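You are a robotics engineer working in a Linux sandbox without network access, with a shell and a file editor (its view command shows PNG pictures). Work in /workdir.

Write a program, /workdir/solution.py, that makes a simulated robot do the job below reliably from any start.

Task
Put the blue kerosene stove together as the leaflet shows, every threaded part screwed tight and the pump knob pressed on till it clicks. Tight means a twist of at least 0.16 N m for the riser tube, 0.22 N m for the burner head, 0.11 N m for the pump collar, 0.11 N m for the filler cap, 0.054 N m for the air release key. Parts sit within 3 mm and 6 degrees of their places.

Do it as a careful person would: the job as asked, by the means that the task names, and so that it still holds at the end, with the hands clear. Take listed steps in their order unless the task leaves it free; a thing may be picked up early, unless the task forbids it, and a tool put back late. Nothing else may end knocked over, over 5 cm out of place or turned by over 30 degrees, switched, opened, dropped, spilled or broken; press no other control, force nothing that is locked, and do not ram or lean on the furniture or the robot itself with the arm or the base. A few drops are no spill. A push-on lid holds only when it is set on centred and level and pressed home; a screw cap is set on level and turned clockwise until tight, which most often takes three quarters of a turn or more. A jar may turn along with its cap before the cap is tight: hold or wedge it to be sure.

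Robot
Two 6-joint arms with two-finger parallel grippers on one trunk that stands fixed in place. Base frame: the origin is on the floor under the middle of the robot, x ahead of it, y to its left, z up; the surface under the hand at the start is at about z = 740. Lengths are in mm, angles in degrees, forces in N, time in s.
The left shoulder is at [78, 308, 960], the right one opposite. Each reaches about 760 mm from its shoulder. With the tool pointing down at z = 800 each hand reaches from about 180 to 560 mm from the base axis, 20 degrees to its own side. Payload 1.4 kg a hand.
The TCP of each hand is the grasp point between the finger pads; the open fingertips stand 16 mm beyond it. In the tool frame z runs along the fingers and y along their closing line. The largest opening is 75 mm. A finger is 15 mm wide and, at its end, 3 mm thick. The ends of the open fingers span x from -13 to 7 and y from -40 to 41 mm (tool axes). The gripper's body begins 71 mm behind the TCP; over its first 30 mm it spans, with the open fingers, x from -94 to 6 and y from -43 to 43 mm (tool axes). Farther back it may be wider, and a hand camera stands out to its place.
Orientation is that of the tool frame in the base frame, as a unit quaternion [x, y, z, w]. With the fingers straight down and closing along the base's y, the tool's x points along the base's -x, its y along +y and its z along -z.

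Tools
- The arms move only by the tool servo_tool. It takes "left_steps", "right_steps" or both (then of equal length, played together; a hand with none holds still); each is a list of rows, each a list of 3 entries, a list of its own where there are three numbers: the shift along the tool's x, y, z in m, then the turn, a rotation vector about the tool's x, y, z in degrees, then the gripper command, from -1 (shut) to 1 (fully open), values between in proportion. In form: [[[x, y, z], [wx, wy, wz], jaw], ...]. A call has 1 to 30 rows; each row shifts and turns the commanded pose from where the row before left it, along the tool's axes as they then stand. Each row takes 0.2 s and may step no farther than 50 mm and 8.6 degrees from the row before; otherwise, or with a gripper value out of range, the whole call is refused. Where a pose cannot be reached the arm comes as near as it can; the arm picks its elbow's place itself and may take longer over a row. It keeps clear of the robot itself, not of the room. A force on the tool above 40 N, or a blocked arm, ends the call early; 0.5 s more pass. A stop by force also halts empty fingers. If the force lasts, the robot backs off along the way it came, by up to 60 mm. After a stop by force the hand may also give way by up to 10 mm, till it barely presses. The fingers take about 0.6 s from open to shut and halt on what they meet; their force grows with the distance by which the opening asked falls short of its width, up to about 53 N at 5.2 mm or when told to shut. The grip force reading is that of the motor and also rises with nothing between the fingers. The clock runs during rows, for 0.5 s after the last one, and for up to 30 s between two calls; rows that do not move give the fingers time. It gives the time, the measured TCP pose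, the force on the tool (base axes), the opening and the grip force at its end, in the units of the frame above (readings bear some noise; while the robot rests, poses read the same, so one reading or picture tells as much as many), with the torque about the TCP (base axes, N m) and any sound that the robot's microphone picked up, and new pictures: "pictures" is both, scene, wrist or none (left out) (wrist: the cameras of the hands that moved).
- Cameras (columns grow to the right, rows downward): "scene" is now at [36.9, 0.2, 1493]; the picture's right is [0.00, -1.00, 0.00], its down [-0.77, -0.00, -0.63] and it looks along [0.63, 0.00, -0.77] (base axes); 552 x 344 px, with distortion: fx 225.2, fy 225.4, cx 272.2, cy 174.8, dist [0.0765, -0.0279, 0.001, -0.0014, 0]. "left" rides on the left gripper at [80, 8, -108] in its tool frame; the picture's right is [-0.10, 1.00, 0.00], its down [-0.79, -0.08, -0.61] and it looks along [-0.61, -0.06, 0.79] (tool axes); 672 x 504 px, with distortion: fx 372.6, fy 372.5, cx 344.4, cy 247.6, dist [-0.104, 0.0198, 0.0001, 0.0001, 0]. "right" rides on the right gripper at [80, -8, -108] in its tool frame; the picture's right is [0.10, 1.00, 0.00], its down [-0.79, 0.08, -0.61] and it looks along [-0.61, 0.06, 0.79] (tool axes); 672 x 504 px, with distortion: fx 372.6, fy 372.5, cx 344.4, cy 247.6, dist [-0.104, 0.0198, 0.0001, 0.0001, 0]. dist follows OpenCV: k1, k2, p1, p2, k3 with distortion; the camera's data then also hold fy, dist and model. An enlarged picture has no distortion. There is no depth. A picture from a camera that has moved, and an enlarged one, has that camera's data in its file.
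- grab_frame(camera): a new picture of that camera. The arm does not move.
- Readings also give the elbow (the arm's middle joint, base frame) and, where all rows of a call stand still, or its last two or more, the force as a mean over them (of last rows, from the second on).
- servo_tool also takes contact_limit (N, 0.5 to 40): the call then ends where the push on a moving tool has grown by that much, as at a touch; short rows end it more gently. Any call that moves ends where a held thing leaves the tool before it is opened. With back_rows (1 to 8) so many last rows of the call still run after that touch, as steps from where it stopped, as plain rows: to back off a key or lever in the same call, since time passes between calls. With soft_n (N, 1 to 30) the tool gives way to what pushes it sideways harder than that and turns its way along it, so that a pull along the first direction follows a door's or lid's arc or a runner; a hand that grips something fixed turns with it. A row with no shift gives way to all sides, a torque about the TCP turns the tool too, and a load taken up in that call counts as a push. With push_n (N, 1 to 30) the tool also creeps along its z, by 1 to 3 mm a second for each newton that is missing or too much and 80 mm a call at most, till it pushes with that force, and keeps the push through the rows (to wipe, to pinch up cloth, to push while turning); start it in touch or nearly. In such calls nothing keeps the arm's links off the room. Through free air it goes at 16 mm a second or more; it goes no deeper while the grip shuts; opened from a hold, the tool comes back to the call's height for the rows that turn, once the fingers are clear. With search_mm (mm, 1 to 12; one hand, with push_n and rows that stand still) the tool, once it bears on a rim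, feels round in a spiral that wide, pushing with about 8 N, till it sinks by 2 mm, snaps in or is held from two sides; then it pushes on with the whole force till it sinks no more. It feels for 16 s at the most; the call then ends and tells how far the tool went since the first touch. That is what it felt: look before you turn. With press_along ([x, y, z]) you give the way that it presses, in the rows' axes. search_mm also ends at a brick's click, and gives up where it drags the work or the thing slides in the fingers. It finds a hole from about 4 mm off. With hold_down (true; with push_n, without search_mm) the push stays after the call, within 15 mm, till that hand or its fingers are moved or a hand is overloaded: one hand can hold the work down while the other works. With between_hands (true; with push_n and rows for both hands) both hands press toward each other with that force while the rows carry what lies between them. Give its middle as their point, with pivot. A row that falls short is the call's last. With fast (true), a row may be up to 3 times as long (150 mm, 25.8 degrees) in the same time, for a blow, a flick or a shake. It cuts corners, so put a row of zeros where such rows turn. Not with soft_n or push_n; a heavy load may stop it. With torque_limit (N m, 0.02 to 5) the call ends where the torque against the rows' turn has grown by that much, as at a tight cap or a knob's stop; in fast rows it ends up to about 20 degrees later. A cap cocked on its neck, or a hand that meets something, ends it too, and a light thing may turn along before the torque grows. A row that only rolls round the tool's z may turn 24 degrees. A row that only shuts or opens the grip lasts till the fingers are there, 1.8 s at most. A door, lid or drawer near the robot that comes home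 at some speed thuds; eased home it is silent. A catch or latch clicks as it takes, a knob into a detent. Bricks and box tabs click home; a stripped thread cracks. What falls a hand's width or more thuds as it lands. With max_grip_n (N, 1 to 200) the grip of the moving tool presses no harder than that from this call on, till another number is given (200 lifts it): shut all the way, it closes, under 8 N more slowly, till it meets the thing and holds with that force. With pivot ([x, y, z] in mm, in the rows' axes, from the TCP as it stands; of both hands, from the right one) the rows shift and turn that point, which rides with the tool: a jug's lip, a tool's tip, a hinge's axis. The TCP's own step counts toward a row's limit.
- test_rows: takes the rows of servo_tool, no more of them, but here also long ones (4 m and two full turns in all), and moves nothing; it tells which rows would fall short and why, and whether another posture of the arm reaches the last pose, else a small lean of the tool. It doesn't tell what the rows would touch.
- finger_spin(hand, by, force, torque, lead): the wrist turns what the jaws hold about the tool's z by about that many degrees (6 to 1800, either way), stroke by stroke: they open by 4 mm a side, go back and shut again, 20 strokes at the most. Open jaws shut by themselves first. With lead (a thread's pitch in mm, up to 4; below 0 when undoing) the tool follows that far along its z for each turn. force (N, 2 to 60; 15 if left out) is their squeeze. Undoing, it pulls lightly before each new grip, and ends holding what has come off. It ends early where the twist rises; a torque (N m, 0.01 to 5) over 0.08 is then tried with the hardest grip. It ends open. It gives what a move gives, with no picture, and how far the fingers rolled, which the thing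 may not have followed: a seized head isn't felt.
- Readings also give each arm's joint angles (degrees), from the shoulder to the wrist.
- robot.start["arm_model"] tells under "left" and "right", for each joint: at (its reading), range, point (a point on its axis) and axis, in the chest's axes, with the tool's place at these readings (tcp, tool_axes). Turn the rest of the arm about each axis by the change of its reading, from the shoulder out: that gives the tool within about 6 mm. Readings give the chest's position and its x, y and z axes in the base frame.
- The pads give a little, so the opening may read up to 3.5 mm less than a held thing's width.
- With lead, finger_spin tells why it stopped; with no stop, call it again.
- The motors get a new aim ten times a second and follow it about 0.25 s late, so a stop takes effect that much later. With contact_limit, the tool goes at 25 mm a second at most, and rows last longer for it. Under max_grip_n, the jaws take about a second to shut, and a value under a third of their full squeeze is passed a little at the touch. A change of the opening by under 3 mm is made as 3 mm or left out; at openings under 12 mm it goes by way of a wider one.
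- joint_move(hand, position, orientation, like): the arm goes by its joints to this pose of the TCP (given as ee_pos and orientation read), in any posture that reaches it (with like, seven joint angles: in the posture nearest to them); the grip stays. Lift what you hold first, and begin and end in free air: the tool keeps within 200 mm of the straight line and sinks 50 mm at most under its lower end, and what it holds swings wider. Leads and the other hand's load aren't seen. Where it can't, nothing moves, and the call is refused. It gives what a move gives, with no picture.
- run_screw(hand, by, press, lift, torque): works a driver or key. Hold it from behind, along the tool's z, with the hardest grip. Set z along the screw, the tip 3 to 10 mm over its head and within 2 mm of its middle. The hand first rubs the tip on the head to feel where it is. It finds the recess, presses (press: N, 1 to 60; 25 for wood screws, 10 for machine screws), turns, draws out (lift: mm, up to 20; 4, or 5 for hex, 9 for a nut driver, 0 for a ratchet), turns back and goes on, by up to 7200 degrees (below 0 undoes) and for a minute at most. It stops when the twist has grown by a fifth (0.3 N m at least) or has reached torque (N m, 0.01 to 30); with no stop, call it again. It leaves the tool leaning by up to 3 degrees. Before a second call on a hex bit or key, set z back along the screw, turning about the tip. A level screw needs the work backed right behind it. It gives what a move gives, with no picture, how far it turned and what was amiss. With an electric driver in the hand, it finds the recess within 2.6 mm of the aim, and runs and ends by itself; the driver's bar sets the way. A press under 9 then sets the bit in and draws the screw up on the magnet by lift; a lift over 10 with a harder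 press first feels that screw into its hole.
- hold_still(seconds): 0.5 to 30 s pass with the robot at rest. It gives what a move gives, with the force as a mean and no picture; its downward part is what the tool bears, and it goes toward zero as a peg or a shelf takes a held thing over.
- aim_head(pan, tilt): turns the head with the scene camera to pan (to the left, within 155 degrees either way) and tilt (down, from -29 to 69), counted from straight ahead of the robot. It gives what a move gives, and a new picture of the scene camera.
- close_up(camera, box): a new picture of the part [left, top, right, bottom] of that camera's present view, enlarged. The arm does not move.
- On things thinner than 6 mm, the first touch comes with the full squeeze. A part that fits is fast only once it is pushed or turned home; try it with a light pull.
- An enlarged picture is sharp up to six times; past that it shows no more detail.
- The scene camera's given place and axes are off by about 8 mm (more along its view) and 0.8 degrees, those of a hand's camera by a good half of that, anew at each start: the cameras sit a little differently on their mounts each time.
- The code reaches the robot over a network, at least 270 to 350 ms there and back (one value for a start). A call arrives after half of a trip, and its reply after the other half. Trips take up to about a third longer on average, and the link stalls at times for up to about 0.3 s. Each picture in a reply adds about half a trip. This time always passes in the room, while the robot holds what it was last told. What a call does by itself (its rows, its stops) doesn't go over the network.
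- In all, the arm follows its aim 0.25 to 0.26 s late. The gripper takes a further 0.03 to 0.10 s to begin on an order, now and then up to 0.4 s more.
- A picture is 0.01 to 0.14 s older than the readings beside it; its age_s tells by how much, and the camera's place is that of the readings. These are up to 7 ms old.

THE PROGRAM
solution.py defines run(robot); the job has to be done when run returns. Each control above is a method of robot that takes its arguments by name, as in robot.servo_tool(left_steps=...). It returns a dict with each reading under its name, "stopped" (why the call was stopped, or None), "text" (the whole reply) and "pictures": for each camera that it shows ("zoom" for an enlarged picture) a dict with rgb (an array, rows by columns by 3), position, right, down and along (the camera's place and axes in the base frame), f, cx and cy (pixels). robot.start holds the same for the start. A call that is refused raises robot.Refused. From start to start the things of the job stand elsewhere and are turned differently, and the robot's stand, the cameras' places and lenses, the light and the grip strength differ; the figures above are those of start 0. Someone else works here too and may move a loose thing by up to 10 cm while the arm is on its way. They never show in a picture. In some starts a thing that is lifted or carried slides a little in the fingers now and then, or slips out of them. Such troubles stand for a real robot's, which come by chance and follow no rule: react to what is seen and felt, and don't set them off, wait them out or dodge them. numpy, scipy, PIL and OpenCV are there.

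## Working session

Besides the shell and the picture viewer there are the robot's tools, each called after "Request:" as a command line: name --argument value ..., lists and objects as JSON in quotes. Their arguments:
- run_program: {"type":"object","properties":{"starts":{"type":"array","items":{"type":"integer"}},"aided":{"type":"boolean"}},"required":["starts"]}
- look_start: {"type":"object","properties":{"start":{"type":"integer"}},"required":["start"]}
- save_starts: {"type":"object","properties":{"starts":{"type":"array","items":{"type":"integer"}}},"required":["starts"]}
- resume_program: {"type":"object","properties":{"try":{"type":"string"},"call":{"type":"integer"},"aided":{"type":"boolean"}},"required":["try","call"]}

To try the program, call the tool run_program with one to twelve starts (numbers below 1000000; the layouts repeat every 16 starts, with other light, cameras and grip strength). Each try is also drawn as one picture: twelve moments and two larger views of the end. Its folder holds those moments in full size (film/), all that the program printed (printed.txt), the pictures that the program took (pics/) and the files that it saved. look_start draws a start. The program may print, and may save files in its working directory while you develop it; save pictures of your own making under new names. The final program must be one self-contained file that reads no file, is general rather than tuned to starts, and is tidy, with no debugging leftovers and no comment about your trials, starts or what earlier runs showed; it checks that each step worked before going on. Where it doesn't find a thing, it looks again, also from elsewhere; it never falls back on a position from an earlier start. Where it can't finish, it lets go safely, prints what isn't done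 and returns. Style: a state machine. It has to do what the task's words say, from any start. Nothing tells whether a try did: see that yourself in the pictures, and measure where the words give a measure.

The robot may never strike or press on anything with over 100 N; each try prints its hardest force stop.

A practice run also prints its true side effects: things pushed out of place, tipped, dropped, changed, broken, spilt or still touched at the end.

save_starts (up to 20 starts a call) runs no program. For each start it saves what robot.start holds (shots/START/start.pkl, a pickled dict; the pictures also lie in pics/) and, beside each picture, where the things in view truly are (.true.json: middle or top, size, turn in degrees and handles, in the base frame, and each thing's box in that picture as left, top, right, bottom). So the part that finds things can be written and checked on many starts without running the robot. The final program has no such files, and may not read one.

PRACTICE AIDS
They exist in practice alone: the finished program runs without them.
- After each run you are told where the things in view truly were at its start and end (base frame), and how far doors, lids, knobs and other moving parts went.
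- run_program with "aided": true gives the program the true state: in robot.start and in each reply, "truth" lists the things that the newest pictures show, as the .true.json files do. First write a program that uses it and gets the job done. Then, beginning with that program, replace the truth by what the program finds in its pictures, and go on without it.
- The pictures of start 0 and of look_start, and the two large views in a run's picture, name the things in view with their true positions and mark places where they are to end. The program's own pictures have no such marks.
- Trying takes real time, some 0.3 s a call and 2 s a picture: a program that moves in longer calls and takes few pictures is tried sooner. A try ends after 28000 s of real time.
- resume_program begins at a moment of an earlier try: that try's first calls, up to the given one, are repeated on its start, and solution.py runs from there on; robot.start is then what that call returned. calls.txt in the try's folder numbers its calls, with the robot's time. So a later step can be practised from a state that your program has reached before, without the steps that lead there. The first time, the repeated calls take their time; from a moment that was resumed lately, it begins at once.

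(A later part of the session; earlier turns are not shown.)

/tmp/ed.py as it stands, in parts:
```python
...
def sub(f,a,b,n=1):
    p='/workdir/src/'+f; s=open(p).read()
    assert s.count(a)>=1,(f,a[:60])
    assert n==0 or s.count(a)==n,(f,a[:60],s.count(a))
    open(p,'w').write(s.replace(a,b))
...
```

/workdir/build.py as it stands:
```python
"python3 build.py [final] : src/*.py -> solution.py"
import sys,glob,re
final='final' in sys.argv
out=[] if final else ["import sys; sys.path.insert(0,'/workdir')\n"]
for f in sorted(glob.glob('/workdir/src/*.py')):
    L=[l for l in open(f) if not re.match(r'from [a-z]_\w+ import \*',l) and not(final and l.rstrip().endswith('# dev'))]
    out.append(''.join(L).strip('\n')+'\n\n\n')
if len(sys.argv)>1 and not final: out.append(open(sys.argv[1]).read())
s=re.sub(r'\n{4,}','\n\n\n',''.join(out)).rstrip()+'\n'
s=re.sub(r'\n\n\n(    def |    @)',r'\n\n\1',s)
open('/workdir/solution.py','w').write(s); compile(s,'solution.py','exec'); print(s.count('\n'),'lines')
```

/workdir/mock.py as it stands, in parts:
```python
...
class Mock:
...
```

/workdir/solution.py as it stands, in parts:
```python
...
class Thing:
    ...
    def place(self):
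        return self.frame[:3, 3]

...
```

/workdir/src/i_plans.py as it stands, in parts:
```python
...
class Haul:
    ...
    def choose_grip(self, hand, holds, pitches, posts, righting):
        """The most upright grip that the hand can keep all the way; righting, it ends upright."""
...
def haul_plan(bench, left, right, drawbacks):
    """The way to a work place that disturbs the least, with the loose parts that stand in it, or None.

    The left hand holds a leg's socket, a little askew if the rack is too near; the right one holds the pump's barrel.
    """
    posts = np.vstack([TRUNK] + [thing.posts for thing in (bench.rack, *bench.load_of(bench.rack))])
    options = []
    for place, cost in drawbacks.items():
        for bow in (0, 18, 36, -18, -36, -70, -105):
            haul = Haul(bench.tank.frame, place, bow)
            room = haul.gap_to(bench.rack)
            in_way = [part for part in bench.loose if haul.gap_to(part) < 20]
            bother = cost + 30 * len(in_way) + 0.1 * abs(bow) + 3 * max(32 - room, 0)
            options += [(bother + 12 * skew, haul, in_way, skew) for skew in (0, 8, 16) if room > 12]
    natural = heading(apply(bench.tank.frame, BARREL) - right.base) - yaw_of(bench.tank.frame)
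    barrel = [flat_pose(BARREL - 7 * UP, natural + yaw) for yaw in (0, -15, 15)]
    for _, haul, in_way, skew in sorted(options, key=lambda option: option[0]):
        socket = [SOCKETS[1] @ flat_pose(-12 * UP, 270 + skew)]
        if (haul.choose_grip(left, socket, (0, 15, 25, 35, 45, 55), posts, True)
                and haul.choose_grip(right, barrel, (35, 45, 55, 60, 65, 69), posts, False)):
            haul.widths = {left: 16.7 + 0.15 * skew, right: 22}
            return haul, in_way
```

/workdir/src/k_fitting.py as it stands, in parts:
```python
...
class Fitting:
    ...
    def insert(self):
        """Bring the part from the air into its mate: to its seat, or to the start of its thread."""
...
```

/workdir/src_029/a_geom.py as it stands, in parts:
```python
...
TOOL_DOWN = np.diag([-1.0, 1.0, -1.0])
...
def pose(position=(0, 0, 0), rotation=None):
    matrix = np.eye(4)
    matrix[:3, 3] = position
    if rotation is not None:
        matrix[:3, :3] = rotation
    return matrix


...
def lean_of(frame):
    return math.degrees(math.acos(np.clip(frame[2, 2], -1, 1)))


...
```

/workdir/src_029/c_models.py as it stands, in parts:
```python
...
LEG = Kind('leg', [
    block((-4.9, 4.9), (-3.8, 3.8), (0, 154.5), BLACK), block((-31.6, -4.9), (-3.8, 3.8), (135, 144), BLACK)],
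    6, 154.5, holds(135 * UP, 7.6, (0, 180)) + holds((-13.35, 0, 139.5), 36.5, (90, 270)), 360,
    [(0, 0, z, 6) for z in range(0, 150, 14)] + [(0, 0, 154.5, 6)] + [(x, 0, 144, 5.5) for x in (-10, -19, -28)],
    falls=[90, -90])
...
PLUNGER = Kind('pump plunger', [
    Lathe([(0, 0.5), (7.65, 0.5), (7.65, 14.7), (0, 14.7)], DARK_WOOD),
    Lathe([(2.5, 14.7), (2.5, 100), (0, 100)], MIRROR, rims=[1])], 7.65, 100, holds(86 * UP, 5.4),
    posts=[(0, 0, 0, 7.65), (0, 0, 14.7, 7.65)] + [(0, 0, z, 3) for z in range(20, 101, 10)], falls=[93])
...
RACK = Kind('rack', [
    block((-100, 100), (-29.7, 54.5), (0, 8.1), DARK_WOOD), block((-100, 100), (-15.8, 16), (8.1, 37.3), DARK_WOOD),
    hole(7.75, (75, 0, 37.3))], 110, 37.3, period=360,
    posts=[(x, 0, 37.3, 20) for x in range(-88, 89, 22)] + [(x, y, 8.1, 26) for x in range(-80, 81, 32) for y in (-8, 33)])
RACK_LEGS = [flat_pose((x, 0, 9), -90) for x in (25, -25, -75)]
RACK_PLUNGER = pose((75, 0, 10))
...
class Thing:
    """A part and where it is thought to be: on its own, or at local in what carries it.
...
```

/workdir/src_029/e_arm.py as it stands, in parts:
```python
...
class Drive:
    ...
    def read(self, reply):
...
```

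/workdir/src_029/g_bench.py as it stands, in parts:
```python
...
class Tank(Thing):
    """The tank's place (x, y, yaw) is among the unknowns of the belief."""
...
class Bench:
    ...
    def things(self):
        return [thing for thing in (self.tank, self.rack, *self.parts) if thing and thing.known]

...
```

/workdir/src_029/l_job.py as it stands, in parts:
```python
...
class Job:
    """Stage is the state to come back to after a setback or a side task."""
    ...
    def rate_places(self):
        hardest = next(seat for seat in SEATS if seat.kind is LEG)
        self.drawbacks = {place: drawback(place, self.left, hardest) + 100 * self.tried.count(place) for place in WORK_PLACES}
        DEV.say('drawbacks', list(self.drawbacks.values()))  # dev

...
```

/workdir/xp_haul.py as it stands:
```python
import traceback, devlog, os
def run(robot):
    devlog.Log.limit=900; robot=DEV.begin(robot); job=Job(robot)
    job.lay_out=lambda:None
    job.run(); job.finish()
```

Request:
run_program --starts '[7,10,11]' --aided true

```text
start 7: the program ran to its end; ended at 383 s after 175 calls; force stops 0; side effects: none; picture: runs/031_start7/film.png
truly, at the start (base frame, mm): stove tank middle [653.0, 39.0, 801.0], turned -89.0 degrees; priming cup middle [504.0, -244.0, 746.0], turned -95.0 degrees; inner burner cap middle [569.0, -225.0, 749.0], turned -124.0 degrees; outer burner cap middle [622.0, -281.0, 754.0], turned -103.0 degrees; stove leg middle [431.0, 347.0, 827.0], turned 169.0 degrees; stove leg middle [422.0, 298.0, 827.0], turned 169.0 degrees; stove leg middle [412.0, 249.0, 827.0], turned 169.0 degrees; pot ring middle [598.0, 310.0, 750.0], turned -84.0 degrees; pump plunger middle [388.0, 203.0, 800.0], turned -101.0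 degrees; riser tube middle [468.0, -138.0, 769.0], turned -57.0 degrees; burner head middle [381.0, -203.0, 763.0], turned -55.0 degrees; pump collar middle [553.0, -322.0, 747.0], turned -79.0 degrees; pump knob middle [657.0, -357.0, 751.0], turned -89.0 degrees; filler cap middle [357.0, 450.0, 752.0], turned -71.0 degrees; air release key middle [470.0, -425.0, 751.0], turned -104.0 degrees; stove leg rack middle [415.0, 274.0, 759.0], turned -101.0 degrees
truly, at the end (base frame, mm): stove tank middle [346.0, -22.0, 801.0], turned -87.0 degrees; priming cup middle [504.0, -244.0, 746.0], turned -95.0 degrees; inner burner cap middle [569.0, -225.0, 749.0], turned -124.0 degrees; outer burner cap middle [622.0, -281.0, 754.0], turned -103.0 degrees; stove leg middle [431.0, 347.0, 827.0], turned 169.0 degrees; stove leg middle [422.0, 298.0, 827.0], turned 169.0 degrees; stove leg middle [412.0, 249.0, 827.0], turned 169.0 degrees; pot ring middle [598.0, 310.0, 750.0], turned -84.0 degrees; pump plunger middle [388.0, 203.0, 800.0], turned -101.0 degrees; riser tube middle [368.0, -410.0, 769.0], turned -119.0 degrees; burner head middle [357.0, -294.0, 763.0], turned -76.0 degrees; pump collar middle [553.0, -322.0, 747.0], turned -79.0 degrees; pump knob middle [657.0, -357.0, 751.0], turned -89.0 degrees; filler cap middle [357.0, 450.0, 752.0], turned -71.0 degrees; air release key middle [470.0, -425.0, 751.0], turned -104.0 degrees; stove leg rack middle [415.0, 274.0, 759.0], turned -101.0 degrees
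Not done: riser tube, priming cup, burner head, inner burner cap, outer burner cap, leg, leg, leg, pot ring, filler cap, air release key, pump plunger, pump collar, pump knob

start 10: the program ran to its end; ended at 160 s after 81 calls; force stops 0; side effects: none; picture: runs/031_start10/film.png
truly, at the start (base frame, mm): stove tank middle [645.0, 35.0, 801.0], turned -87.0 degrees; priming cup middle [427.0, -234.0, 746.0], turned -108.0 degrees; inner burner cap middle [530.0, -185.0, 749.0], turned -73.0 degrees; outer burner cap middle [629.0, -230.0, 754.0], turned -99.0 degrees; stove leg middle [390.0, 421.0, 827.0], turned -167.0 degrees; stove leg middle [401.0, 372.0, 827.0], turned -167.0 degrees; stove leg middle [412.0, 324.0, 827.0], turned -167.0 degrees; pot ring middle [618.0, 333.0, 750.0], turned -111.0 degrees; pump plunger middle [409.0, 272.0, 800.0], turned -77.0 degrees; riser tube middle [471.0, -167.0, 769.0], turned -127.0 degrees; burner head middle [489.0, -317.0, 763.0], turned -97.0 degrees; pump collar middle [561.0, -267.0, 747.0], turned -66.0 degrees; pump knob middle [559.0, -349.0, 751.0], turned -54.0 degrees; filler cap middle [385.0, 504.0, 752.0], turned -72.0 degrees; air release key middle [431.0, -345.0, 751.0], turned -105.0 degrees; stove leg rack middle [404.0, 347.0, 759.0], turned -77.0 degrees
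truly, at the end (base frame, mm): stove tank middle [343.0, -14.0, 801.0], turned -79.0 degrees; priming cup middle [427.0, -234.0, 746.0], turned -108.0 degrees; inner burner cap middle [530.0, -185.0, 749.0], turned -73.0 degrees; outer burner cap middle [629.0, -230.0, 754.0], turned -99.0 degrees; stove leg middle [390.0, 421.0, 827.0], turned -167.0 degrees; stove leg middle [401.0, 372.0, 827.0], turned -167.0 degrees; stove leg middle [412.0, 324.0, 827.0], turned -167.0 degrees; pot ring middle [618.0, 333.0, 750.0], turned -111.0 degrees; pump plunger middle [409.0, 272.0, 800.0], turned -77.0 degrees; riser tube middle [471.0, -167.0, 769.0], turned -127.0 degrees; burner head middle [489.0, -317.0, 763.0], turned -97.0 degrees; pump collar middle [561.0, -267.0, 747.0], turned -66.0 degrees; pump knob middle [559.0, -349.0, 751.0], turned -54.0 degrees; filler cap middle [385.0, 504.0, 752.0], turned -72.0 degrees; air release key middle [431.0, -345.0, 751.0], turned -105.0 degrees; stove leg rack middle [404.0, 347.0, 759.0], turned -77.0 degrees
Not done: riser tube, priming cup, burner head, inner burner cap, outer burner cap, leg, leg, leg, pot ring, filler cap, air release key, pump plunger, pump collar, pump knob

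start 11: the program ran to its end; ended at 198 s after 96 calls; force stops 0; side effects: none; picture: runs/031_start11/film.png
truly, at the start (base frame, mm): stove tank middle [641.0, 53.0, 801.0], turned -93.0 degrees; priming cup middle [410.0, -177.0, 746.0], turned -89.0 degrees; inner burner cap middle [531.0, -213.0, 749.0], turned -93.0 degrees; outer burner cap middle [602.0, -236.0, 754.0], turned -64.0 degrees; stove leg middle [376.0, 401.0, 827.0], turned -152.0 degrees; stove leg middle [399.0, 357.0, 827.0], turned -152.0 degrees; stove leg middle [422.0, 313.0, 827.0], turned -152.0 degrees; pot ring middle [655.0, 406.0, 750.0], turned -80.0 degrees; pump plunger middle [432.0, 262.0, 800.0], turned -62.0 degrees; riser tube middle [484.0, -144.0, 769.0], turned -63.0 degrees; burner head middle [400.0, -337.0, 763.0], turned -117.0 degrees; pump collar middle [464.0, -256.0, 747.0], turned -110.0 degrees; pump knob middle [575.0, -337.0, 751.0], turned -129.0 degrees; filler cap middle [471.0, 540.0, 752.0], turned -76.0 degrees; air release key middle [595.0, -394.0, 751.0], turned -108.0 degrees; stove leg rack middle [408.0, 334.0, 759.0], turned -62.0 degrees
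truly, at the end (base frame, mm): stove tank middle [332.0, -23.0, 801.0], turned -86.0 degrees; priming cup middle [291.0, -407.0, 746.0], turned -129.0 degrees; inner burner cap middle [531.0, -213.0, 749.0], turned -93.0 degrees; outer burner cap middle [602.0, -236.0, 754.0], turned -64.0 degrees; stove leg middle [376.0, 401.0, 827.0], turned -152.0 degrees; stove leg middle [399.0, 357.0, 827.0], turned -152.0 degrees; stove leg middle [422.0, 313.0, 827.0], turned -152.0 degrees; pot ring middle [655.0, 406.0, 750.0], turned -80.0 degrees; pump plunger middle [432.0, 262.0, 800.0], turned -62.0 degrees; riser tube middle [483.0, -417.0, 769.0], turned -100.0 degrees; burner head middle [400.0, -337.0, 763.0], turned -117.0 degrees; pump collar middle [464.0, -256.0, 747.0], turned -110.0 degrees; pump knob middle [575.0, -337.0, 751.0], turned -129.0 degrees; filler cap middle [471.0, 540.0, 752.0], turned -76.0 degrees; air release key middle [595.0, -394.0, 751.0], turned -108.0 degrees; stove leg rack middle [408.0, 334.0, 759.0], turned -62.0 degrees
Not done: riser tube, priming cup, burner head, inner burner cap, outer burner cap, leg, leg, leg, pot ring, filler cap, air release key, pump plunger, pump collar, pump knob
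```

```bash
cd /workdir && for s in 7 10 11; do echo == $s; grep -E "haul|drag|tank \[|tank grips|STATE (move|clear)" runs/031_start$s/dev.txt | cut -c1-190; done
```

```text
== 7
45s c24 p16 STATE clear_way
45s c24 p16 haul (326 38 -98) -36 (burner head riser tube)
75s c37 p17 STATE clear_way
75s c37 p17 haul (326 38 -98) -36 (riser tube)
96s c47 p18 STATE clear_way
96s c47 p18 haul (326 38 -98) -36 ()
96s c47 p18 STATE move_tank
119s c56 p20 tank grips (19.8 22.7)
121s c57 p20 drag .03 ([-.31 .03 1.4] [-.71 -.23 5.4]) ([-.00 .00 2.0] [.00 .00 2.0]) (T [651.8 107.3] -89.0 0)
122s c58 p20 drag .09 ([-2.6 -.33 3.1] [-11.4 -3.8 9.9]) ([-9.8 -4.6 .76] [-11.2 -5.4 -2.1]) (T [632.8 98.3] -89.0 1)
124s c59 p20 drag .18 ([-4.8 -.76 4.4] [-11.4 -3.8 13.6]) ([-11.3 -5.1 -1.0] [-10.6 -6.0 -5.2]) (T [601.8 84.3] -89.0 2)
126s c60 p20 drag .25 ([-5.7 -1.2 4.9] [-11.4 -3.8 14.0]) ([-6.7 -4.0 -1.6] [-11.1 -6.1 -8.6]) (T [574.6 71.3] -88.0 1)
128s c61 p20 drag .33 ([-5.9 -1.4 4.8] [-11.4 -3.7 14.0]) ([-1.8 -2.1 -1.1] [-12.4 -4.9 -8.9]) (T [548.4 59.2] -87.0 1)
129s c62 p20 drag .39 ([-5.2 -1.4 4.0] [-11.5 -3.5 14.0]) ([3.9 .32 -1.3] [-12.9 -4.6 -9.9]) (T [530.2 52.1] -86.0 4)
131s c63 p20 drag .43 ([-4.5 -1.6 2.7] [-11.5 -3.3 14.0]) ([1.9 -.37 -4.1] [-17.1 -5.8 -13.9]) (T [523.2 50.1] -86.0 8)
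133s c64 p20 drag .44 ([-4.1 -2.1 .79] [-11.5 -3.3 14.0]) ([-3.0 -1.9 -8.0] [-19.6 -7.7 -19.0]) (T [518.0 49.0] -85.0 8)
134s c65 p20 drag .45 ([-3.4 -2.4 -1.3] [-11.6 -3.2 14.0]) ([-.63 -1.3 -7.8] [-20.0 -7.1 -19.1]) (T [516.0 48.0] -85.0 8)
136s c66 p20 drag .45 ([-2.6 -2.8 -2.0] [-11.6 -3.2 14.0]) ([.60 -.92 -7.2] [-20.3 -6.8 -19.2]) (T [515.0 47.0] -85.0 8)
138s c67 p20 drag .45 ([-2.0 -3.1 -2.0] [-11.6 -3.1 14.0]) ([-.58 -.46 -7.1] [-20.9 -6.6 -19.7]) (T [514.0 47.0] -85.0 8)
140s c68 p20 drag .46 ([-1.5 -3.4 -2.0] [-11.6 -3.1 14.0]) ([-.99 -.65 -7.2] [-21.6 -6.7 -19.5]) (T [514.0 46.0] -85.0 8)
141s c69 p20 drag .46 ([-.83 -3.7 -2.0] [-11.6 -3.0 14.0]) ([-.42 -.40 -7.3] [-21.0 -6.5 -19.7]) (T [513.0 46.0] -85.0 8)
143s c70 p20 drag .46 ([-.26 -4.0 -2.0] [-11.6 -3.0 14.0]) ([-1.0 -.33 -7.3] [-21.6 -6.5 -19.8]) (T [513.0 46.0] -85.0 8)
145s c71 p20 drag .46 ([.28 -4.2 -2.0] [-11.6 -2.9 14.0]) ([-1.2 .02 -7.2] [-20.7 -5.7 -19.9]) (T [512.0 45.0] -85.0 8)
146s c72 p20 drag .46 ([.72 -4.4 -2.0] [-11.6 -2.9 14.0]) ([-2.1 .45 -7.3] [-21.2 -5.7 -20.2]) (T [513.2 45.1] -86.0 8)
148s c73 p20 drag .46 ([1.1 -4.6 -2.0] [-11.7 -2.9 14.0]) ([-2.4 .78 -7.4] [-21.2 -5.5 -20.1]) (T [513.2 45.1] -86.0 8)
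150s c74 p20 drag .47 ([1.5 -4.7 -2.0] [-11.7 -2.8 14.0]) ([-2.9 .77 -7.4] [-21.3 -5.2 -20.0]) (T [513.2 44.1] -86.0 8)
151s c75 p20 drag .47 ([1.7 -4.9 -2.0] [-11.7 -2.8 14.0]) ([-3.9 .88 -7.7] [-21.4 -5.1 -20.0]) (T [512.2 44.1] -86.0 8)
153s c76 p20 drag .47 ([1.9 -5.0 -2.0] [-11.7 -2.8 14.0]) ([-4.1 .90 -7.6] [-21.5 -5.0 -19.9]) (T [512.2 44.1] -86.0 8)
155s c77 p20 drag .47 ([2.1 -5.1 -2.0] [-11.7 -2.7 14.0]) ([-4.8 1.6 -7.6] [-21.1 -4.5 -19.6]) (T [511.2 43.1] -86.0 8)
156s c78 p20 drag .48 ([2.0 -5.1 -2.0] [-11.7 -2.7 14.0]) ([-5.9 2.4 -7.6] [-21.3 -3.7 -19.7]) (T [511.2 42.1] -86.0 8)
158s c79 p20 drag .48 ([1.8 -5.0 -2.0] [-11.7 -2.6 14.0]) ([-7.0 2.8 -7.4] [-21.8 -3.3 -19.9]) (T [511.2 42.1] -86.0 8)
160s c80 p20 drag .48 ([1.6 -5.0 -2.0] [-11.7 -2.5 14.0]) ([-7.4 2.7 -7.4] [-22.1 -3.2 -20.0]) (T [511.4 42.2] -87.0 8)
202s c98 p26 tank [509.9 34.3 740.0] -87.9 (T [520.4 43.2] -87.0 0) (False False False False False True False True True False False True False False)
202s c98 p26 STATE clear_way
202s c98 p26 haul (326 38 -98) -18 ()
202s c98 p26 STATE move_tank
225s c106 p28 tank grips (19.8 21.8)
227s c107 p28 drag .05 ([-.16 .06 1.5] [-1.1 -.43 5.7]) ([.00 .00 2.0] [.00 -.00 2.0]) (T [519.4 43.2] -87.0 1)
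229s c108 p28 drag .15 ([-1.2 -.15 2.3] [-11.1 -4.5 11.7]) ([-7.6 -2.0 1.0] [-10.1 -3.3 -.41]) (T [502.6 37.3] -88.0 3)
233s c111 p28 drag .31 ([-2.3 -.29 2.8] [-11.1 -4.5 14.0]) ([-10.2 -.64 -1.2] [-8.9 -3.3 -3.6]) (T [480.7 34.8] -83.0 0)
275s c129 p34 tank [468.9 24.6 740.0] -84.6 (T [480.7 34.8] -83.0 0) (False False False False False True False True True True True True False True)
275s c129 p34 STATE clear_way
275s c129 p34 haul (326 38 -98) 0 ()
275s c129 p34 STATE move_tank
298s c137 p36 tank grips (20.2 22.1)
300s c138 p36 drag .06 ([-.05 .07 1.5] [-1.1 -.48 5.8]) ([.00 .00 2.0] [.00 -.00 2.0]) (T [479.7 34.8] -83.0 0)
302s c139 p36 drag .19 ([-.81 .17 2.0] [-11.2 -4.4 12.1]) ([-7.5 .98 .84] [-10.9 -1.1 -.36]) (T [467.9 32.9] -84.0 7)
303s c140 p36 drag .35 ([-1.9 .31 .90] [-11.3 -4.1 14.0]) ([-13.4 3.8 -6.4] [-12.6 1.9 -9.2]) (T [445.0 35.0] -85.0 8)
305s c141 p36 drag .48 ([-2.9 .30 -.59] [-11.4 -3.8 14.0]) ([-12.9 3.2 -7.2] [-13.6 1.2 -10.9]) (T [425.2 37.1] -86.0 8)
307s c142 p36 drag .61 ([-3.7 .16 -2.0] [-11.4 -3.6 14.0]) ([-10.5 2.0 -6.2] [-13.8 .35 -10.8]) (T [406.6 39.3] -88.0 7)
309s c143 p36 drag .74 ([-4.5 -.14 -2.0] [-11.5 -3.6 14.0]) ([-9.7 1.0 -5.9] [-15.0 -.64 -10.8]) (T [383.8 41.3] -89.0 6)
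310s c144 p36 drag .88 ([-4.7 -.43 -2.0] [-11.4 -3.6 14.0]) ([-2.6 -.29 -3.9] [-13.4 -2.3 -9.4]) (T [361.8 42.3] -89.0 7)
312s c145 p36 drag .99 ([-4.5 -.62 -2.0] [-11.5 -3.4 14.0]) ([1.1 -.15 -4.2] [-15.8 -1.9 -11.3]) (T [340.6 43.3] -88.0 8)
314s c146 p36 drag 1.0 ([-3.5 -.48 -2.0] [-11.6 -3.2 14.0]) ([10.5 -1.00 -1.0] [-15.0 -3.1 -12.8]) (T [338.6 44.3] -88.0 8)
315s c147 p36 drag 1.0 ([-2.4 -.34 -2.0] [-11.6 -3.1 14.0]) ([11.2 -1.3 -.85] [-14.3 -3.2 -12.9]) (T [338.6 44.3] -88.0 8)
317s c148 p36 drag 1.0 ([-1.2 -.18 -2.0] [-11.6 -3.1 14.0]) ([11.1 -1.2 -.74] [-13.8 -3.2 -12.8]) (T [337.6 44.3] -88.0 8)
319s c149 p36 drag 1.0 ([-.14 -.06 -2.0] [-11.6 -3.0 14.0]) ([11.0 -1.4 -.55] [-13.8 -3.2 -13.0]) (T [337.6 44.3] -88.0 8)
320s c150 p36 drag 1.0 ([.87 .02 -2.0] [-11.6 -3.0 14.0]) ([10.2 -1.5 -.71] [-13.6 -3.2 -13.0]) (T [337.6 44.3] -88.0 8)
322s c151 p36 drag 1.0 ([1.8 -.00 -2.0] [-11.6 -3.0 14.0]) ([10.1 -2.2 -.61] [-13.2 -3.3 -13.0]) (T [337.6 44.3] -88.0 8)
324s c152 p36 drag 1.0 ([2.8 -.03 -2.0] [-11.6 -3.0 14.0]) ([9.7 -2.1 -.66] [-12.9 -3.3 -13.0]) (T [337.6 44.3] -88.0 8)
326s c153 p36 drag 1.0 ([3.7 -.09 -2.0] [-11.6 -2.9 14.0]) ([9.1 -2.1 -.68] [-12.8 -3.2 -12.9]) (T [337.6 44.3] -88.0 8)
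327s c154 p36 drag 1.0 ([4.5 -.15 -2.0] [-11.6 -2.9 14.0]) ([8.9 -2.1 -.70] [-12.7 -3.1 -12.9]) (T [337.6 44.3] -88.0 8)
370s c172 p42 tank [329.6 38.9 740.0] -88.4 (T [342.4 46.2] -87.0 0) (True True True True True True True True True True True True True True)
== 10
43s c24 p16 STATE clear_way
43s c24 p16 haul (322 40 -90) 18 ()
43s c24 p16 STATE move_tank
68s c36 p18 tank grips (20.1 22.8)
69s c37 p18 drag .03 ([-.28 .02 1.4] [-.74 -.24 5.4]) ([.00 .00 2.0] [-.00 -.00 2.0]) (T [641.4 103.2] -87.0 0)
71s c38 p18 drag .10 ([-2.7 -.05 3.2] [-11.6 -3.2 9.6]) ([-10.7 -.56 1.1] [-11.9 .24 -1.1]) (T [622.2 103.1] -86.0 3)
73s c39 p18 drag .18 ([-4.6 -.08 4.2] [-11.5 -3.3 14.0]) ([-12.1 .30 -3.2] [-14.9 -1.1 -6.3]) (T [593.5 103.6] -82.0 8)
75s c40 p18 drag .22 ([-4.6 -.21 2.9] [-11.5 -3.4 14.0]) ([-6.7 -.19 -9.3] [-19.1 -3.4 -14.4]) (T [580.3 101.5] -81.0 8)
76s c41 p18 drag .25 ([-4.2 -.19 1.3] [-11.5 -3.4 14.0]) ([-4.4 1.2 -8.4] [-18.7 -2.2 -14.1]) (T [569.3 99.5] -81.0 8)
78s c42 p18 drag .29 ([-4.1 -.07 -.11] [-11.6 -3.2 14.0]) ([-5.3 2.2 -8.2] [-18.7 -.21 -14.3]) (T [557.3 97.5] -81.0 8)
79s c43 p18 drag .33 ([-3.9 .09 -1.4] [-11.6 -3.1 14.0]) ([-5.1 2.5 -7.5] [-18.7 .82 -14.2]) (T [546.5 95.6] -82.0 8)
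81s c44 p18 drag .37 ([-3.7 .23 -2.0] [-11.6 -3.0 14.0]) ([-4.2 2.3 -7.4] [-17.8 1.3 -14.1]) (T [534.5 94.6] -82.0 8)
83s c45 p18 drag .41 ([-3.7 .31 -2.0] [-11.7 -2.9 14.0]) ([-6.4 1.9 -7.0] [-18.9 1.7 -14.0]) (T [524.5 93.6] -82.0 8)
85s c46 p18 drag .44 ([-4.2 .39 -2.0] [-11.7 -2.8 14.0]) ([-9.4 2.1 -7.1] [-20.0 1.7 -14.3]) (T [513.5 92.6] -82.0 8)
86s c47 p18 drag .48 ([-4.5 .39 -2.0] [-11.7 -2.8 14.0]) ([-7.8 1.4 -7.1] [-18.5 .95 -14.1]) (T [501.5 91.6] -82.0 8)
88s c48 p18 drag .52 ([-4.8 .41 -2.0] [-11.7 -2.8 14.0]) ([-8.0 1.7 -6.9] [-18.7 .60 -14.1]) (T [487.5 90.6] -82.0 8)
90s c49 p18 drag .56 ([-4.9 .34 -2.0] [-11.7 -2.8 14.0]) ([-6.3 1.00 -7.0] [-17.9 -.58 -14.1]) (T [474.5 88.6] -82.0 8)
91s c50 p18 drag .60 ([-4.9 .25 -2.0] [-11.7 -2.9 14.0]) ([-5.6 .77 -6.8] [-17.7 -1.4 -14.4]) (T [461.5 86.6] -82.0 8)
93s c51 p18 drag .64 ([-5.0 .08 -2.0] [-11.6 -2.9 14.0]) ([-5.5 .32 -6.7] [-17.5 -2.2 -14.3]) (T [447.5 84.6] -82.0 8)
94s c52 p18 drag .68 ([-5.0 -.21 -2.0] [-11.6 -3.0 14.0]) ([-4.6 -.56 -6.5] [-16.8 -2.9 -14.4]) (T [432.5 81.6] -82.0 8)
96s c53 p18 drag .73 ([-4.9 -.58 -2.0] [-11.6 -3.0 14.0]) ([-3.9 -1.0 -6.4] [-16.7 -3.8 -14.3]) (T [418.5 78.6] -82.0 8)
98s c54 p18 drag .77 ([-5.0 -.99 -2.0] [-11.6 -3.0 14.0]) ([-3.8 -1.3 -6.1] [-16.7 -4.0 -14.4]) (T [404.5 74.6] -82.0 8)
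100s c55 p18 drag .81 ([-5.1 -1.5 -2.0] [-11.6 -3.1 14.0]) ([-3.4 -1.9 -5.8] [-16.6 -4.8 -14.6]) (T [388.3 70.5] -81.0 8)
101s c56 p18 drag .86 ([-4.9 -2.0 -2.0] [-11.6 -3.1 14.0]) ([-.26 -2.0 -5.3] [-15.5 -5.3 -14.9]) (T [373.3 66.5] -81.0 8)
103s c57 p18 drag .91 ([-4.8 -2.5 -2.0] [-11.6 -3.1 14.0]) ([.54 -2.3 -5.3] [-15.5 -5.8 -14.9]) (T [356.1 62.3] -80.0 8)
104s c58 p18 drag .95 ([-4.3 -2.9 -2.0] [-11.6 -3.2 14.0]) ([5.1 -2.7 -4.2] [-15.3 -7.1 -15.1]) (T [343.1 57.3] -80.0 8)
106s c59 p18 drag .98 ([-3.9 -3.2 -2.0] [-11.6 -3.2 14.0]) ([4.9 -2.3 -4.0] [-16.3 -7.4 -15.3]) (T [329.0 53.0] -79.0 8)
108s c60 p18 drag 1.0 ([-3.2 -3.4 -2.0] [-11.6 -3.1 14.0]) ([6.8 -1.5 -3.6] [-16.2 -7.5 -16.3]) (T [322.0 51.0] -79.0 8)
148s c78 p24 tank [322.5 43.5 740.0] -80.5 (T [330.0 53.0] -79.0 0) (True True True True True True True True True True True True True True)
== 11
45s c24 p16 STATE clear_way
45s c24 p16 haul (322 40 -90) 0 (priming cup riser tube)
74s c37 p17 STATE clear_way
74s c37 p17 haul (322 40 -90) 0 (riser tube)
97s c48 p18 STATE clear_way
97s c48 p18 haul (322 40 -90) 0 ()
97s c48 p18 STATE move_tank
118s c58 p20 tank grips (19.9 21.3)
120s c59 p20 drag .04 ([-.32 .02 1.4] [-.78 -.32 5.5]) ([.00 .00 2.0] [-.00 -.00 2.0]) (T [643.6 122.2] -93.0 0)
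122s c60 p20 drag .11 ([-2.9 -.08 3.4] [-11.1 -4.5 10.5]) ([-10.6 -1.6 1.3] [-11.4 -2.9 -1.2]) (T [615.2 111.3] -91.0 0)
124s c61 p20 drag .21 ([-3.8 .16 4.2] [-11.2 -4.3 14.0]) ([-4.3 2.2 .39] [-9.3 .15 -1.6]) (T [582.0 101.3] -90.0 1)
125s c62 p20 drag .32 ([-4.4 .53 4.6] [-11.2 -4.3 14.0]) ([-4.0 3.5 -.57] [-11.5 .06 -4.0]) (T [545.6 93.3] -88.0 3)
127s c63 p20 drag .42 ([-4.4 .84 4.1] [-11.2 -4.2 14.0]) ([-2.2 3.3 -3.0] [-11.2 -.09 -6.4]) (T [516.2 89.1] -86.0 8)
128s c64 p20 drag .48 ([-4.0 .58 2.0] [-11.1 -4.5 14.0]) ([-4.9 -.50 -8.9] [-14.9 -4.5 -13.0]) (T [497.2 82.1] -86.0 8)
130s c65 p20 drag .55 ([-3.9 .51 .20] [-11.1 -4.5 14.0]) ([-5.2 1.0 -7.8] [-14.0 -2.9 -12.5]) (T [478.4 76.2] -87.0 8)
132s c66 p20 drag .61 ([-4.0 .51 -1.5] [-11.2 -4.3 14.0]) ([-7.3 2.0 -7.6] [-13.9 -.98 -12.2]) (T [458.4 71.2] -87.0 8)
133s c67 p20 drag .68 ([-4.4 .38 -2.0] [-11.2 -4.3 14.0]) ([-9.0 1.3 -7.6] [-15.0 -1.3 -12.2]) (T [439.4 66.2] -87.0 7)
135s c68 p20 drag .74 ([-5.1 .30 -2.0] [-11.2 -4.2 14.0]) ([-11.3 2.1 -6.9] [-15.1 -1.2 -11.5]) (T [416.4 62.2] -87.0 7)
136s c69 p20 drag .81 ([-5.5 .19 -2.0] [-11.2 -4.3 14.0]) ([-8.9 2.1 -7.2] [-14.1 -1.9 -11.3]) (T [389.2 57.1] -86.0 7)
138s c70 p20 drag .90 ([-5.5 .03 -2.0] [-11.2 -4.3 14.0]) ([-4.4 1.3 -6.7] [-11.7 -2.4 -11.2]) (T [365.2 52.1] -86.0 7)
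140s c71 p20 drag .97 ([-6.1 -.42 -2.0] [-11.1 -4.5 14.0]) ([-7.5 .21 -6.8] [-13.7 -4.1 -11.0]) (T [338.2 46.1] -86.0 5)
141s c72 p20 drag 1.0 ([-6.2 -.66 -2.0] [-11.1 -4.6 14.0]) ([-2.6 .74 -5.3] [-10.6 -3.2 -9.3]) (T [324.2 44.1] -86.0 4)
143s c73 p20 drag 1.0 ([-6.0 -.76 -2.0] [-11.0 -4.8 14.0]) ([2.2 .28 -4.5] [-8.8 -4.0 -8.7]) (T [323.2 44.1] -86.0 4)
145s c74 p20 drag 1.0 ([-5.7 -.83 -2.0] [-11.0 -4.9 14.0]) ([2.6 .42 -4.4] [-8.5 -3.8 -8.6]) (T [322.0 44.0] -85.0 4)
146s c75 p20 drag 1.0 ([-5.4 -.88 -2.0] [-10.9 -5.0 14.0]) ([3.0 .39 -4.4] [-8.4 -4.1 -8.8]) (T [322.0 44.0] -85.0 4)
185s c93 p26 tank [324.4 40.0 740.0] -86.6 (T [327.2 45.1] -86.0 0) (True True True True True True True True True True True True True True)
```

```bash
cd /workdir && for d in runs/029_*; do echo $d $(grep " drag " $d/dev.txt | sed -E 's/.* ([0-9]+)\)$/\1/' | tr '\n' ' '); done; cat > /tmp/h5.py <<'E'
import sys; A=sys.argv[1:]; sys.argv=sys.argv[:1]
exec(open('/workdir/mock.py').read())
import l_job
l_job.DEV.say=lambda *a:None
for n in range(16):
    m=Mock(n); job=Job(m); b=job.bench
    b.tank=Tank(b.belief,m.tank.frame); b.rack=Thing(RACK,m.things[1].frame); b.sides=(-600,600)
    b.parts=m.things[6:]+[Thing(LEG,l,b.rack) for l in RACK_LEGS]+[Thing(PLUNGER,RACK_PLUNGER,b.rack)]
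    job.rate_places(); h,w=haul_plan(b,*job.hands,job.drawbacks)
    print(n,h.place,h.bow,[round(lean_of(g@pose(rotation=TOOL_DOWN))) for g in h.grips.values()],list(h.widths.values()),len(w))
E
python3 /tmp/h5.py
```

```text
runs/029_start527 0 0 1 0 1 0 0 0 0
runs/029_start533 0 0 0 0 0 0 0 0
runs/029_start539 0 0 0 0 0 0 0 0 0 0 0 0 0 0 0
runs/029_start541 0 0 0 0 1 0 0 0 0 0
runs/029_start542 0 0 0 0 0 0 0 0 0
runs/029_start543 0 0 0 0 0 0 0 0 0
runs/029_start544 0 0 0 0 0 0 0 0
runs/029_start545 0 0 0 0 0 0 0 0 0 0 0 0 0 0 0 0 0
runs/029_start546 0 2 1 0 0 0 0 0 0 0
runs/029_start547 0 0 0 0 0 0 0 0 0 0 0
runs/029_start548 0 0 0 0 0 0 0 0 0 0 0 0
runs/029_start549 0 0 0 0 0 0 0 0
0 (322, 40, -90) 18 [15, 35] [16.7, 22] 0
1 (324, 28, -90) 0 [25, 55] [16.7, 22] 3
2 (322, 40, -90) 36 [15, 45] [16.7, 22] 1
3 (322, 40, -90) 0 [15, 35] [16.7, 22] 1
4 (322, 40, -90) 0 [15, 35] [16.7, 22] 0
5 (324, 50, -90) 0 [15, 35] [16.7, 22] 1
6 (322, 40, -90) -36 [15, 35] [16.7, 22] 4
7 (322, 40, -90) -36 [35, 55] [16.7, 22] 2
8 (322, 40, -90) 0 [15, 35] [16.7, 22] 1
9 (322, 40, -90) 36 [15, 35] [16.7, 22] 1
10 (322, 40, -90) 36 [35, 55] [16.7, 22] 0
11 (322, 40, -90) 0 [35, 55] [16.7, 22] 2
12 (322, 40, -90) 36 [25, 45] [16.7, 22] 0
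13 (324, 50, -90) 18 [25, 35] [16.7, 22] 1
14 (322, 40, -90) -18 [25, 45] [16.7, 22] 3
15 (322, 40, -90) -18 [35, 35] [16.7, 22] 1
```

```bash
cd /workdir && python3 build.py xp_haul.py; python3 - <<'E'
s=open('/workdir/solution.py').read()
s=s.replace("for skew in (0, 8, 16) if room","for skew in ((16,) if bench.tank.place[0]<600 else (8,) if bench.tank.place[1]>112 else (0,)) if room")
s=s.replace("barrel, (35, 45, 55, 60, 65, 69)","barrel, (65, 69, 60) if skew==0 else (35,45,55)")
open('/workdir/solution.py','w').write(s)
E
```

```text
2942 lines
```

Request:
run_program --starts '[10,12,2]' --aided true

```text
start 10: the program ran to its end; ended at 145 s after 71 calls; force stops 0; side effects: none; picture: runs/032_start10/film.png
truly, at the start (base frame, mm): stove tank middle [645.0, 35.0, 801.0], turned -87.0 degrees; priming cup middle [427.0, -234.0, 746.0], turned -108.0 degrees; inner burner cap middle [530.0, -185.0, 749.0], turned -73.0 degrees; outer burner cap middle [629.0, -230.0, 754.0], turned -99.0 degrees; stove leg middle [390.0, 421.0, 827.0], turned -167.0 degrees; stove leg middle [401.0, 372.0, 827.0], turned -167.0 degrees; stove leg middle [412.0, 324.0, 827.0], turned -167.0 degrees; pot ring middle [618.0, 333.0, 750.0], turned -111.0 degrees; pump plunger middle [409.0, 272.0, 800.0], turned -77.0 degrees; riser tube middle [471.0, -167.0, 769.0], turned -127.0 degrees; burner head middle [489.0, -317.0, 763.0], turned -97.0 degrees; pump collar middle [561.0, -267.0, 747.0], turned -66.0 degrees; pump knob middle [559.0, -349.0, 751.0], turned -54.0 degrees; filler cap middle [385.0, 504.0, 752.0], turned -72.0 degrees; air release key middle [431.0, -345.0, 751.0], turned -105.0 degrees; stove leg rack middle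 [404.0, 347.0, 759.0], turned -77.0 degrees
truly, at the end (base frame, mm): stove tank middle [327.0, -17.0, 801.0], turned -86.0 degrees; priming cup middle [427.0, -234.0, 746.0], turned -108.0 degrees; inner burner cap middle [530.0, -185.0, 749.0], turned -73.0 degrees; outer burner cap middle [629.0, -230.0, 754.0], turned -99.0 degrees; stove leg middle [390.0, 421.0, 827.0], turned -167.0 degrees; stove leg middle [401.0, 372.0, 827.0], turned -167.0 degrees; stove leg middle [412.0, 324.0, 827.0], turned -167.0 degrees; pot ring middle [618.0, 333.0, 750.0], turned -111.0 degrees; pump plunger middle [409.0, 272.0, 800.0], turned -77.0 degrees; riser tube middle [471.0, -167.0, 769.0], turned -127.0 degrees; burner head middle [489.0, -317.0, 763.0], turned -97.0 degrees; pump collar middle [561.0, -267.0, 747.0], turned -66.0 degrees; pump knob middle [559.0, -349.0, 751.0], turned -54.0 degrees; filler cap middle [385.0, 504.0, 752.0], turned -72.0 degrees; air release key middle [431.0, -345.0, 751.0], turned -105.0 degrees; stove leg rack middle [404.0, 347.0, 759.0], turned -77.0 degrees
Not done: riser tube, priming cup, burner head, inner burner cap, outer burner cap, leg, leg, leg, pot ring, filler cap, air release key, pump plunger, pump collar, pump knob

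start 12: the program ran to its end; ended at 137 s after 68 calls; force stops 0; side effects: none; picture: runs/032_start12/film.png
truly, at the start (base frame, mm): stove tank middle [609.0, 54.0, 801.0], turned -93.0 degrees; priming cup middle [447.0, -178.0, 746.0], turned -95.0 degrees; inner burner cap middle [534.0, -149.0, 749.0], turned -57.0 degrees; outer burner cap middle [563.0, -246.0, 754.0], turned -53.0 degrees; stove leg middle [400.0, 423.0, 827.0], turned -160.0 degrees; stove leg middle [417.0, 376.0, 827.0], turned -160.0 degrees; stove leg middle [435.0, 329.0, 827.0], turned -160.0 degrees; pot ring middle [650.0, 347.0, 750.0], turned -72.0 degrees; pump plunger middle [438.0, 277.0, 800.0], turned -70.0 degrees; riser tube middle [604.0, -174.0, 769.0], turned -66.0 degrees; burner head middle [368.0, -241.0, 763.0], turned -70.0 degrees; pump collar middle [478.0, -298.0, 747.0], turned -75.0 degrees; pump knob middle [661.0, -190.0, 751.0], turned -116.0 degrees; filler cap middle [495.0, 520.0, 752.0], turned -58.0 degrees; air release key middle [571.0, -325.0, 751.0], turned -76.0 degrees; stove leg rack middle [424.0, 351.0, 759.0], turned -70.0 degrees
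truly, at the end (base frame, mm): stove tank middle [322.0, -20.0, 801.0], turned -90.0 degrees; priming cup middle [447.0, -178.0, 746.0], turned -95.0 degrees; inner burner cap middle [534.0, -149.0, 749.0], turned -57.0 degrees; outer burner cap middle [563.0, -246.0, 754.0], turned -53.0 degrees; stove leg middle [400.0, 423.0, 827.0], turned -160.0 degrees; stove leg middle [417.0, 376.0, 827.0], turned -160.0 degrees; stove leg middle [435.0, 329.0, 827.0], turned -160.0 degrees; pot ring middle [650.0, 347.0, 750.0], turned -72.0 degrees; pump plunger middle [438.0, 277.0, 800.0], turned -70.0 degrees; riser tube middle [604.0, -174.0, 769.0], turned -66.0 degrees; burner head middle [368.0, -241.0, 763.0], turned -70.0 degrees; pump collar middle [478.0, -298.0, 747.0], turned -75.0 degrees; pump knob middle [661.0, -190.0, 751.0], turned -116.0 degrees; filler cap middle [495.0, 520.0, 752.0], turned -58.0 degrees; air release key middle [571.0, -325.0, 751.0], turned -76.0 degrees; stove leg rack middle [424.0, 351.0, 759.0], turned -70.0 degrees
Not done: riser tube, priming cup, burner head, inner burner cap, outer burner cap, leg, leg, leg, pot ring, filler cap, air release key, pump plunger, pump collar, pump knob

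start 2: the program ran to its end; ended at 172 s after 83 calls; force stops 0; side effects: none; picture: runs/032_start2/film.png
truly, at the start (base frame, mm): stove tank middle [589.0, 58.0, 801.0], turned -84.0 degrees; priming cup middle [463.0, -166.0, 746.0], turned -70.0 degrees; inner burner cap middle [527.0, -156.0, 749.0], turned -99.0 degrees; outer burner cap middle [659.0, -222.0, 754.0], turned -100.0 degrees; stove leg middle [483.0, 425.0, 827.0], turned 167.0 degrees; stove leg middle [471.0, 376.0, 827.0], turned 167.0 degrees; stove leg middle [460.0, 327.0, 827.0], turned 167.0 degrees; pot ring middle [645.0, 404.0, 750.0], turned -94.0 degrees; pump plunger middle [434.0, 282.0, 800.0], turned -103.0 degrees; riser tube middle [394.0, -123.0, 769.0], turned -96.0 degrees; burner head middle [421.0, -330.0, 763.0], turned -114.0 degrees; pump knob middle [555.0, -326.0, 751.0], turned -105.0 degrees; filler cap middle [396.0, 496.0, 752.0], turned -82.0 degrees; air release key middle [523.0, -423.0, 751.0], turned -60.0 degrees; stove leg rack middle [463.0, 352.0, 759.0], turned -103.0 degrees
truly, at the end (base frame, mm): stove tank middle [312.0, -16.0, 801.0], turned -90.0 degrees; priming cup middle [463.0, -166.0, 746.0], turned -70.0 degrees; inner burner cap middle [527.0, -156.0, 749.0], turned -99.0 degrees; outer burner cap middle [659.0, -222.0, 754.0], turned -100.0 degrees; stove leg middle [483.0, 425.0, 827.0], turned 167.0 degrees; stove leg middle [471.0, 376.0, 827.0], turned 167.0 degrees; stove leg middle [460.0, 327.0, 827.0], turned 167.0 degrees; pot ring middle [645.0, 404.0, 750.0], turned -94.0 degrees; pump plunger middle [434.0, 282.0, 800.0], turned -103.0 degrees; riser tube middle [314.0, -283.0,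 769.0], turned -140.0 degrees; burner head middle [421.0, -330.0, 763.0], turned -114.0 degrees; pump collar middle [651.0, -353.0, 747.0], turned -116.0 degrees; pump knob middle [555.0, -326.0, 751.0], turned -105.0 degrees; filler cap middle [396.0, 496.0, 752.0], turned -82.0 degrees; air release key middle [523.0, -423.0, 751.0], turned -60.0 degrees; stove leg rack middle [463.0, 352.0, 759.0], turned -103.0 degrees
Not done: riser tube, priming cup, burner head, inner burner cap, outer burner cap, leg, leg, leg, pot ring, filler cap, air release key, pump plunger, pump collar, pump knob
```

```bash
cd /workdir && for d in runs/032_*; do echo $d $(grep -E "tank grips" $d/dev.txt | cut -d' ' -f4-) $(grep " drag " $d/dev.txt | sed -E 's/.* ([0-9]+)\)$/\1/' | tr '\n' ' '); done; grep -E "drag" runs/032_start10/dev.txt | cut -c1-150
```

```text
runs/032_start10 tank grips (17.0 22.8) 0 1 0 0 0 0 0 0 0 0 0 0 0 0 0 0 0
runs/032_start12 tank grips (17.9 21.6) 0 1 0 0 1 3 1 0 0 0
runs/032_start2 tank grips (19.7 21.6) 0 3 6 7 7 7 5 2 0 0 0 0 0
66s c34 p18 drag .03 ([-.33 .04 1.5] [-.72 -.22 5.4]) ([-.00 -.00 2.0] [.00 .00 2.0]) (T [642.6 103.3] -88.0 0)
68s c35 p18 drag .10 ([-2.9 .17 3.5] [-11.5 -3.3 9.6]) ([-10.6 .00 .94] [-12.1 -.98 -3.2]) (T [622.6 101.3] -88.0 1)
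70s c36 p18 drag .20 ([-5.8 .25 5.6] [-11.5 -3.3 13.1]) ([-13.2 -.31 -.07] [-11.1 -2.0 -4.4]) (T [588.6 102.3] -88.0 0)
71s c37 p18 drag .31 ([-7.5 .34 7.0] [-11.5 -3.4 14.0]) ([-9.4 .54 -.11] [-10.1 -2.8 -5.6]) (T [551.4 103.2] -87.0 0)
73s c38 p18 drag .40 ([-7.9 .12 7.3] [-11.4 -3.7 14.0]) ([-2.4 -2.0 .32] [-9.8 -6.1 -5.5]) (T [517.4 101.2] -87.0 0)
75s c39 p18 drag .51 ([-7.9 -.10 7.3] [-11.4 -3.9 14.0]) ([-.16 -1.8 .09] [-8.6 -6.3 -5.2]) (T [483.2 96.1] -86.0 0)
76s c40 p18 drag .61 ([-7.8 -.40 7.3] [-11.3 -4.0 14.0]) ([1.6 -2.5 .34] [-9.1 -7.0 -5.0]) (T [450.2 91.1] -86.0 0)
78s c41 p18 drag .71 ([-7.5 -.81 6.9] [-11.3 -4.2 14.0]) ([3.4 -3.4 .03] [-9.9 -7.9 -4.5]) (T [417.2 81.1] -86.0 0)
79s c42 p18 drag .82 ([-6.9 -.85 6.5] [-11.3 -4.1 14.0]) ([5.7 -1.1 -.07] [-7.1 -5.5 -4.6]) (T [382.2 71.1] -86.0 0)
81s c43 p18 drag .93 ([-6.7 -1.1 6.3] [-11.3 -4.1 14.0]) ([2.8 -2.3 -.25] [-8.2 -6.2 -4.5]) (T [349.2 58.1] -86.0 0)
83s c44 p18 drag 1.0 ([-6.5 -1.3 6.1] [-11.4 -3.8 14.0]) ([2.4 -1.8 -.32] [-9.9 -6.0 -5.2]) (T [324.2 51.1] -86.0 0)
84s c45 p18 drag 1.0 ([-5.9 -1.5 5.7] [-11.4 -3.7 14.0]) ([5.7 -2.3 -.99] [-8.6 -6.7 -5.6]) (T [324.2 51.1] -86.0 0)
86s c46 p18 drag 1.0 ([-5.4 -1.6 5.2] [-11.4 -3.7 14.0]) ([6.2 -2.1 -1.1] [-8.4 -6.4 -5.7]) (T [323.2 51.1] -86.0 0)
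88s c47 p18 drag 1.0 ([-4.7 -1.6 4.8] [-11.4 -3.7 14.0]) ([6.8 -1.8 -1.1] [-7.3 -6.3 -6.0]) (T [322.2 51.1] -86.0 0)
89s c48 p18 drag 1.0 ([-4.0 -1.7 4.4] [-11.4 -3.7 14.0]) ([7.0 -1.6 -1.1] [-6.9 -6.2 -6.0]) (T [322.2 51.1] -86.0 0)
91s c49 p18 drag 1.0 ([-3.3 -1.7 3.9] [-11.4 -3.7 14.0]) ([7.3 -1.6 -1.2] [-6.8 -6.1 -6.0]) (T [322.2 51.1] -86.0 0)
92s c50 p18 drag 1.0 ([-2.6 -1.7 3.5] [-11.4 -3.8 14.0]) ([7.3 -1.5 -1.2] [-6.7 -5.9 -6.1]) (T [322.2 51.1] -86.0 0)
```

```bash
cd /workdir && python3 - <<'E'
import sys; sys.path.insert(0,'/workdir')
from ed import *
sub('i_plans.py',"haul.choose_grip(left, socket, (0, 15, 25, 35, 45, 55), posts, True)","haul.choose_grip(left, socket, (0, 15, 25, 35, 45, 55), posts, not skew)")
E
for n in 1032 1035 1038 1046 1067 1073 1076; do OMP_NUM_THREADS=1 python3 planfuzz.py $n $n; done | cut -c1-150; for n in 1237 1306 1315 1355; do JIT=20 OMP_NUM_THREADS=1 python3 planfuzz.py $n $n; done | cut -c1-150
```

```text
1032 tank [555. 163.] -93 rack [371. 291.] -83 [0, 8, 16, 24, 32, 40] (322, 40, -90) bow -70 skew 8 inway 2  5.4
1035 tank [601. 158.] -96 rack [434. 340.] -72 [0, 8, 16, 24, 32, 40] (322, 40, -90) bow 0 skew 16 inway 0  5.7
1038 tank [656. 108.] -90 rack [489. 291.] -85 [0, 8, 16, 24, 32, 40] (322, 40, -90) bow -36 skew 8 inway 5  5.0
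1046 tank [577. 107.] -98 rack [412. 312.] -69 [0, 8, 16, 24, 32, 40] (322, 40, -90) bow 0 skew 8 inway 2  5.1
1067 tank [527. 114.] -98 rack [367. 274.] -85 [0, 8, 16, 24, 32, 40] (322, 40, -90) bow -70 skew 8 inway 2  5.1
1073 tank [636. 119.] -92 rack [466. 306.] -88 [0, 8, 16, 24, 32, 40] (322, 40, -90) bow -36 skew 8 inway 1  5.0
1076 tank [632. 108.] -92 rack [484. 296.] -87 [0, 8, 16, 24, 32, 40] (322, 40, -90) bow -36 skew 8 inway 3  4.9
1237 tank [613. 140.] -96 rack [412. 286.] -84 [0, 8, 16, 24, 32, 40] (322, 40, -90) bow -70 skew 8 inway 4  5.4
1306 tank [569. 149.] -89 rack [403. 320.] -66 [0, 8, 16, 24, 32, 40] (322, 40, -90) bow -36 skew 8 inway 1  5.0
1315 tank [590. 125.] -97 rack [404. 322.] -57 [0, 8, 16, 24, 32, 40] (324, 28, -90) bow 18 skew 8 inway 0  5.0
1355 tank [585. 137.] -94 rack [398. 272.] -96 [0, 8, 16, 24, 32, 40] (322, 40, -90) bow -70 skew 16 inway 4  5.9
```

```bash
cd /workdir && python3 - <<'E'
import sys; sys.path.insert(0,'/workdir')
from ed import *
sub('i_plans.py','''    The left hand holds a leg's socket, a little askew if the rack is too near; the right one holds the pump's barrel.
''','''    The right hand holds the pump's barrel, the left one a leg's socket: askew if the rack is too near, and then
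    without righting itself, which would tip the tank.
''')
E
python3 build.py xp_haul.py; sed -i 's/for skew in (0, 8, 16) if room/for skew in (16,) if room/' solution.py
```

```text
2943 lines
```

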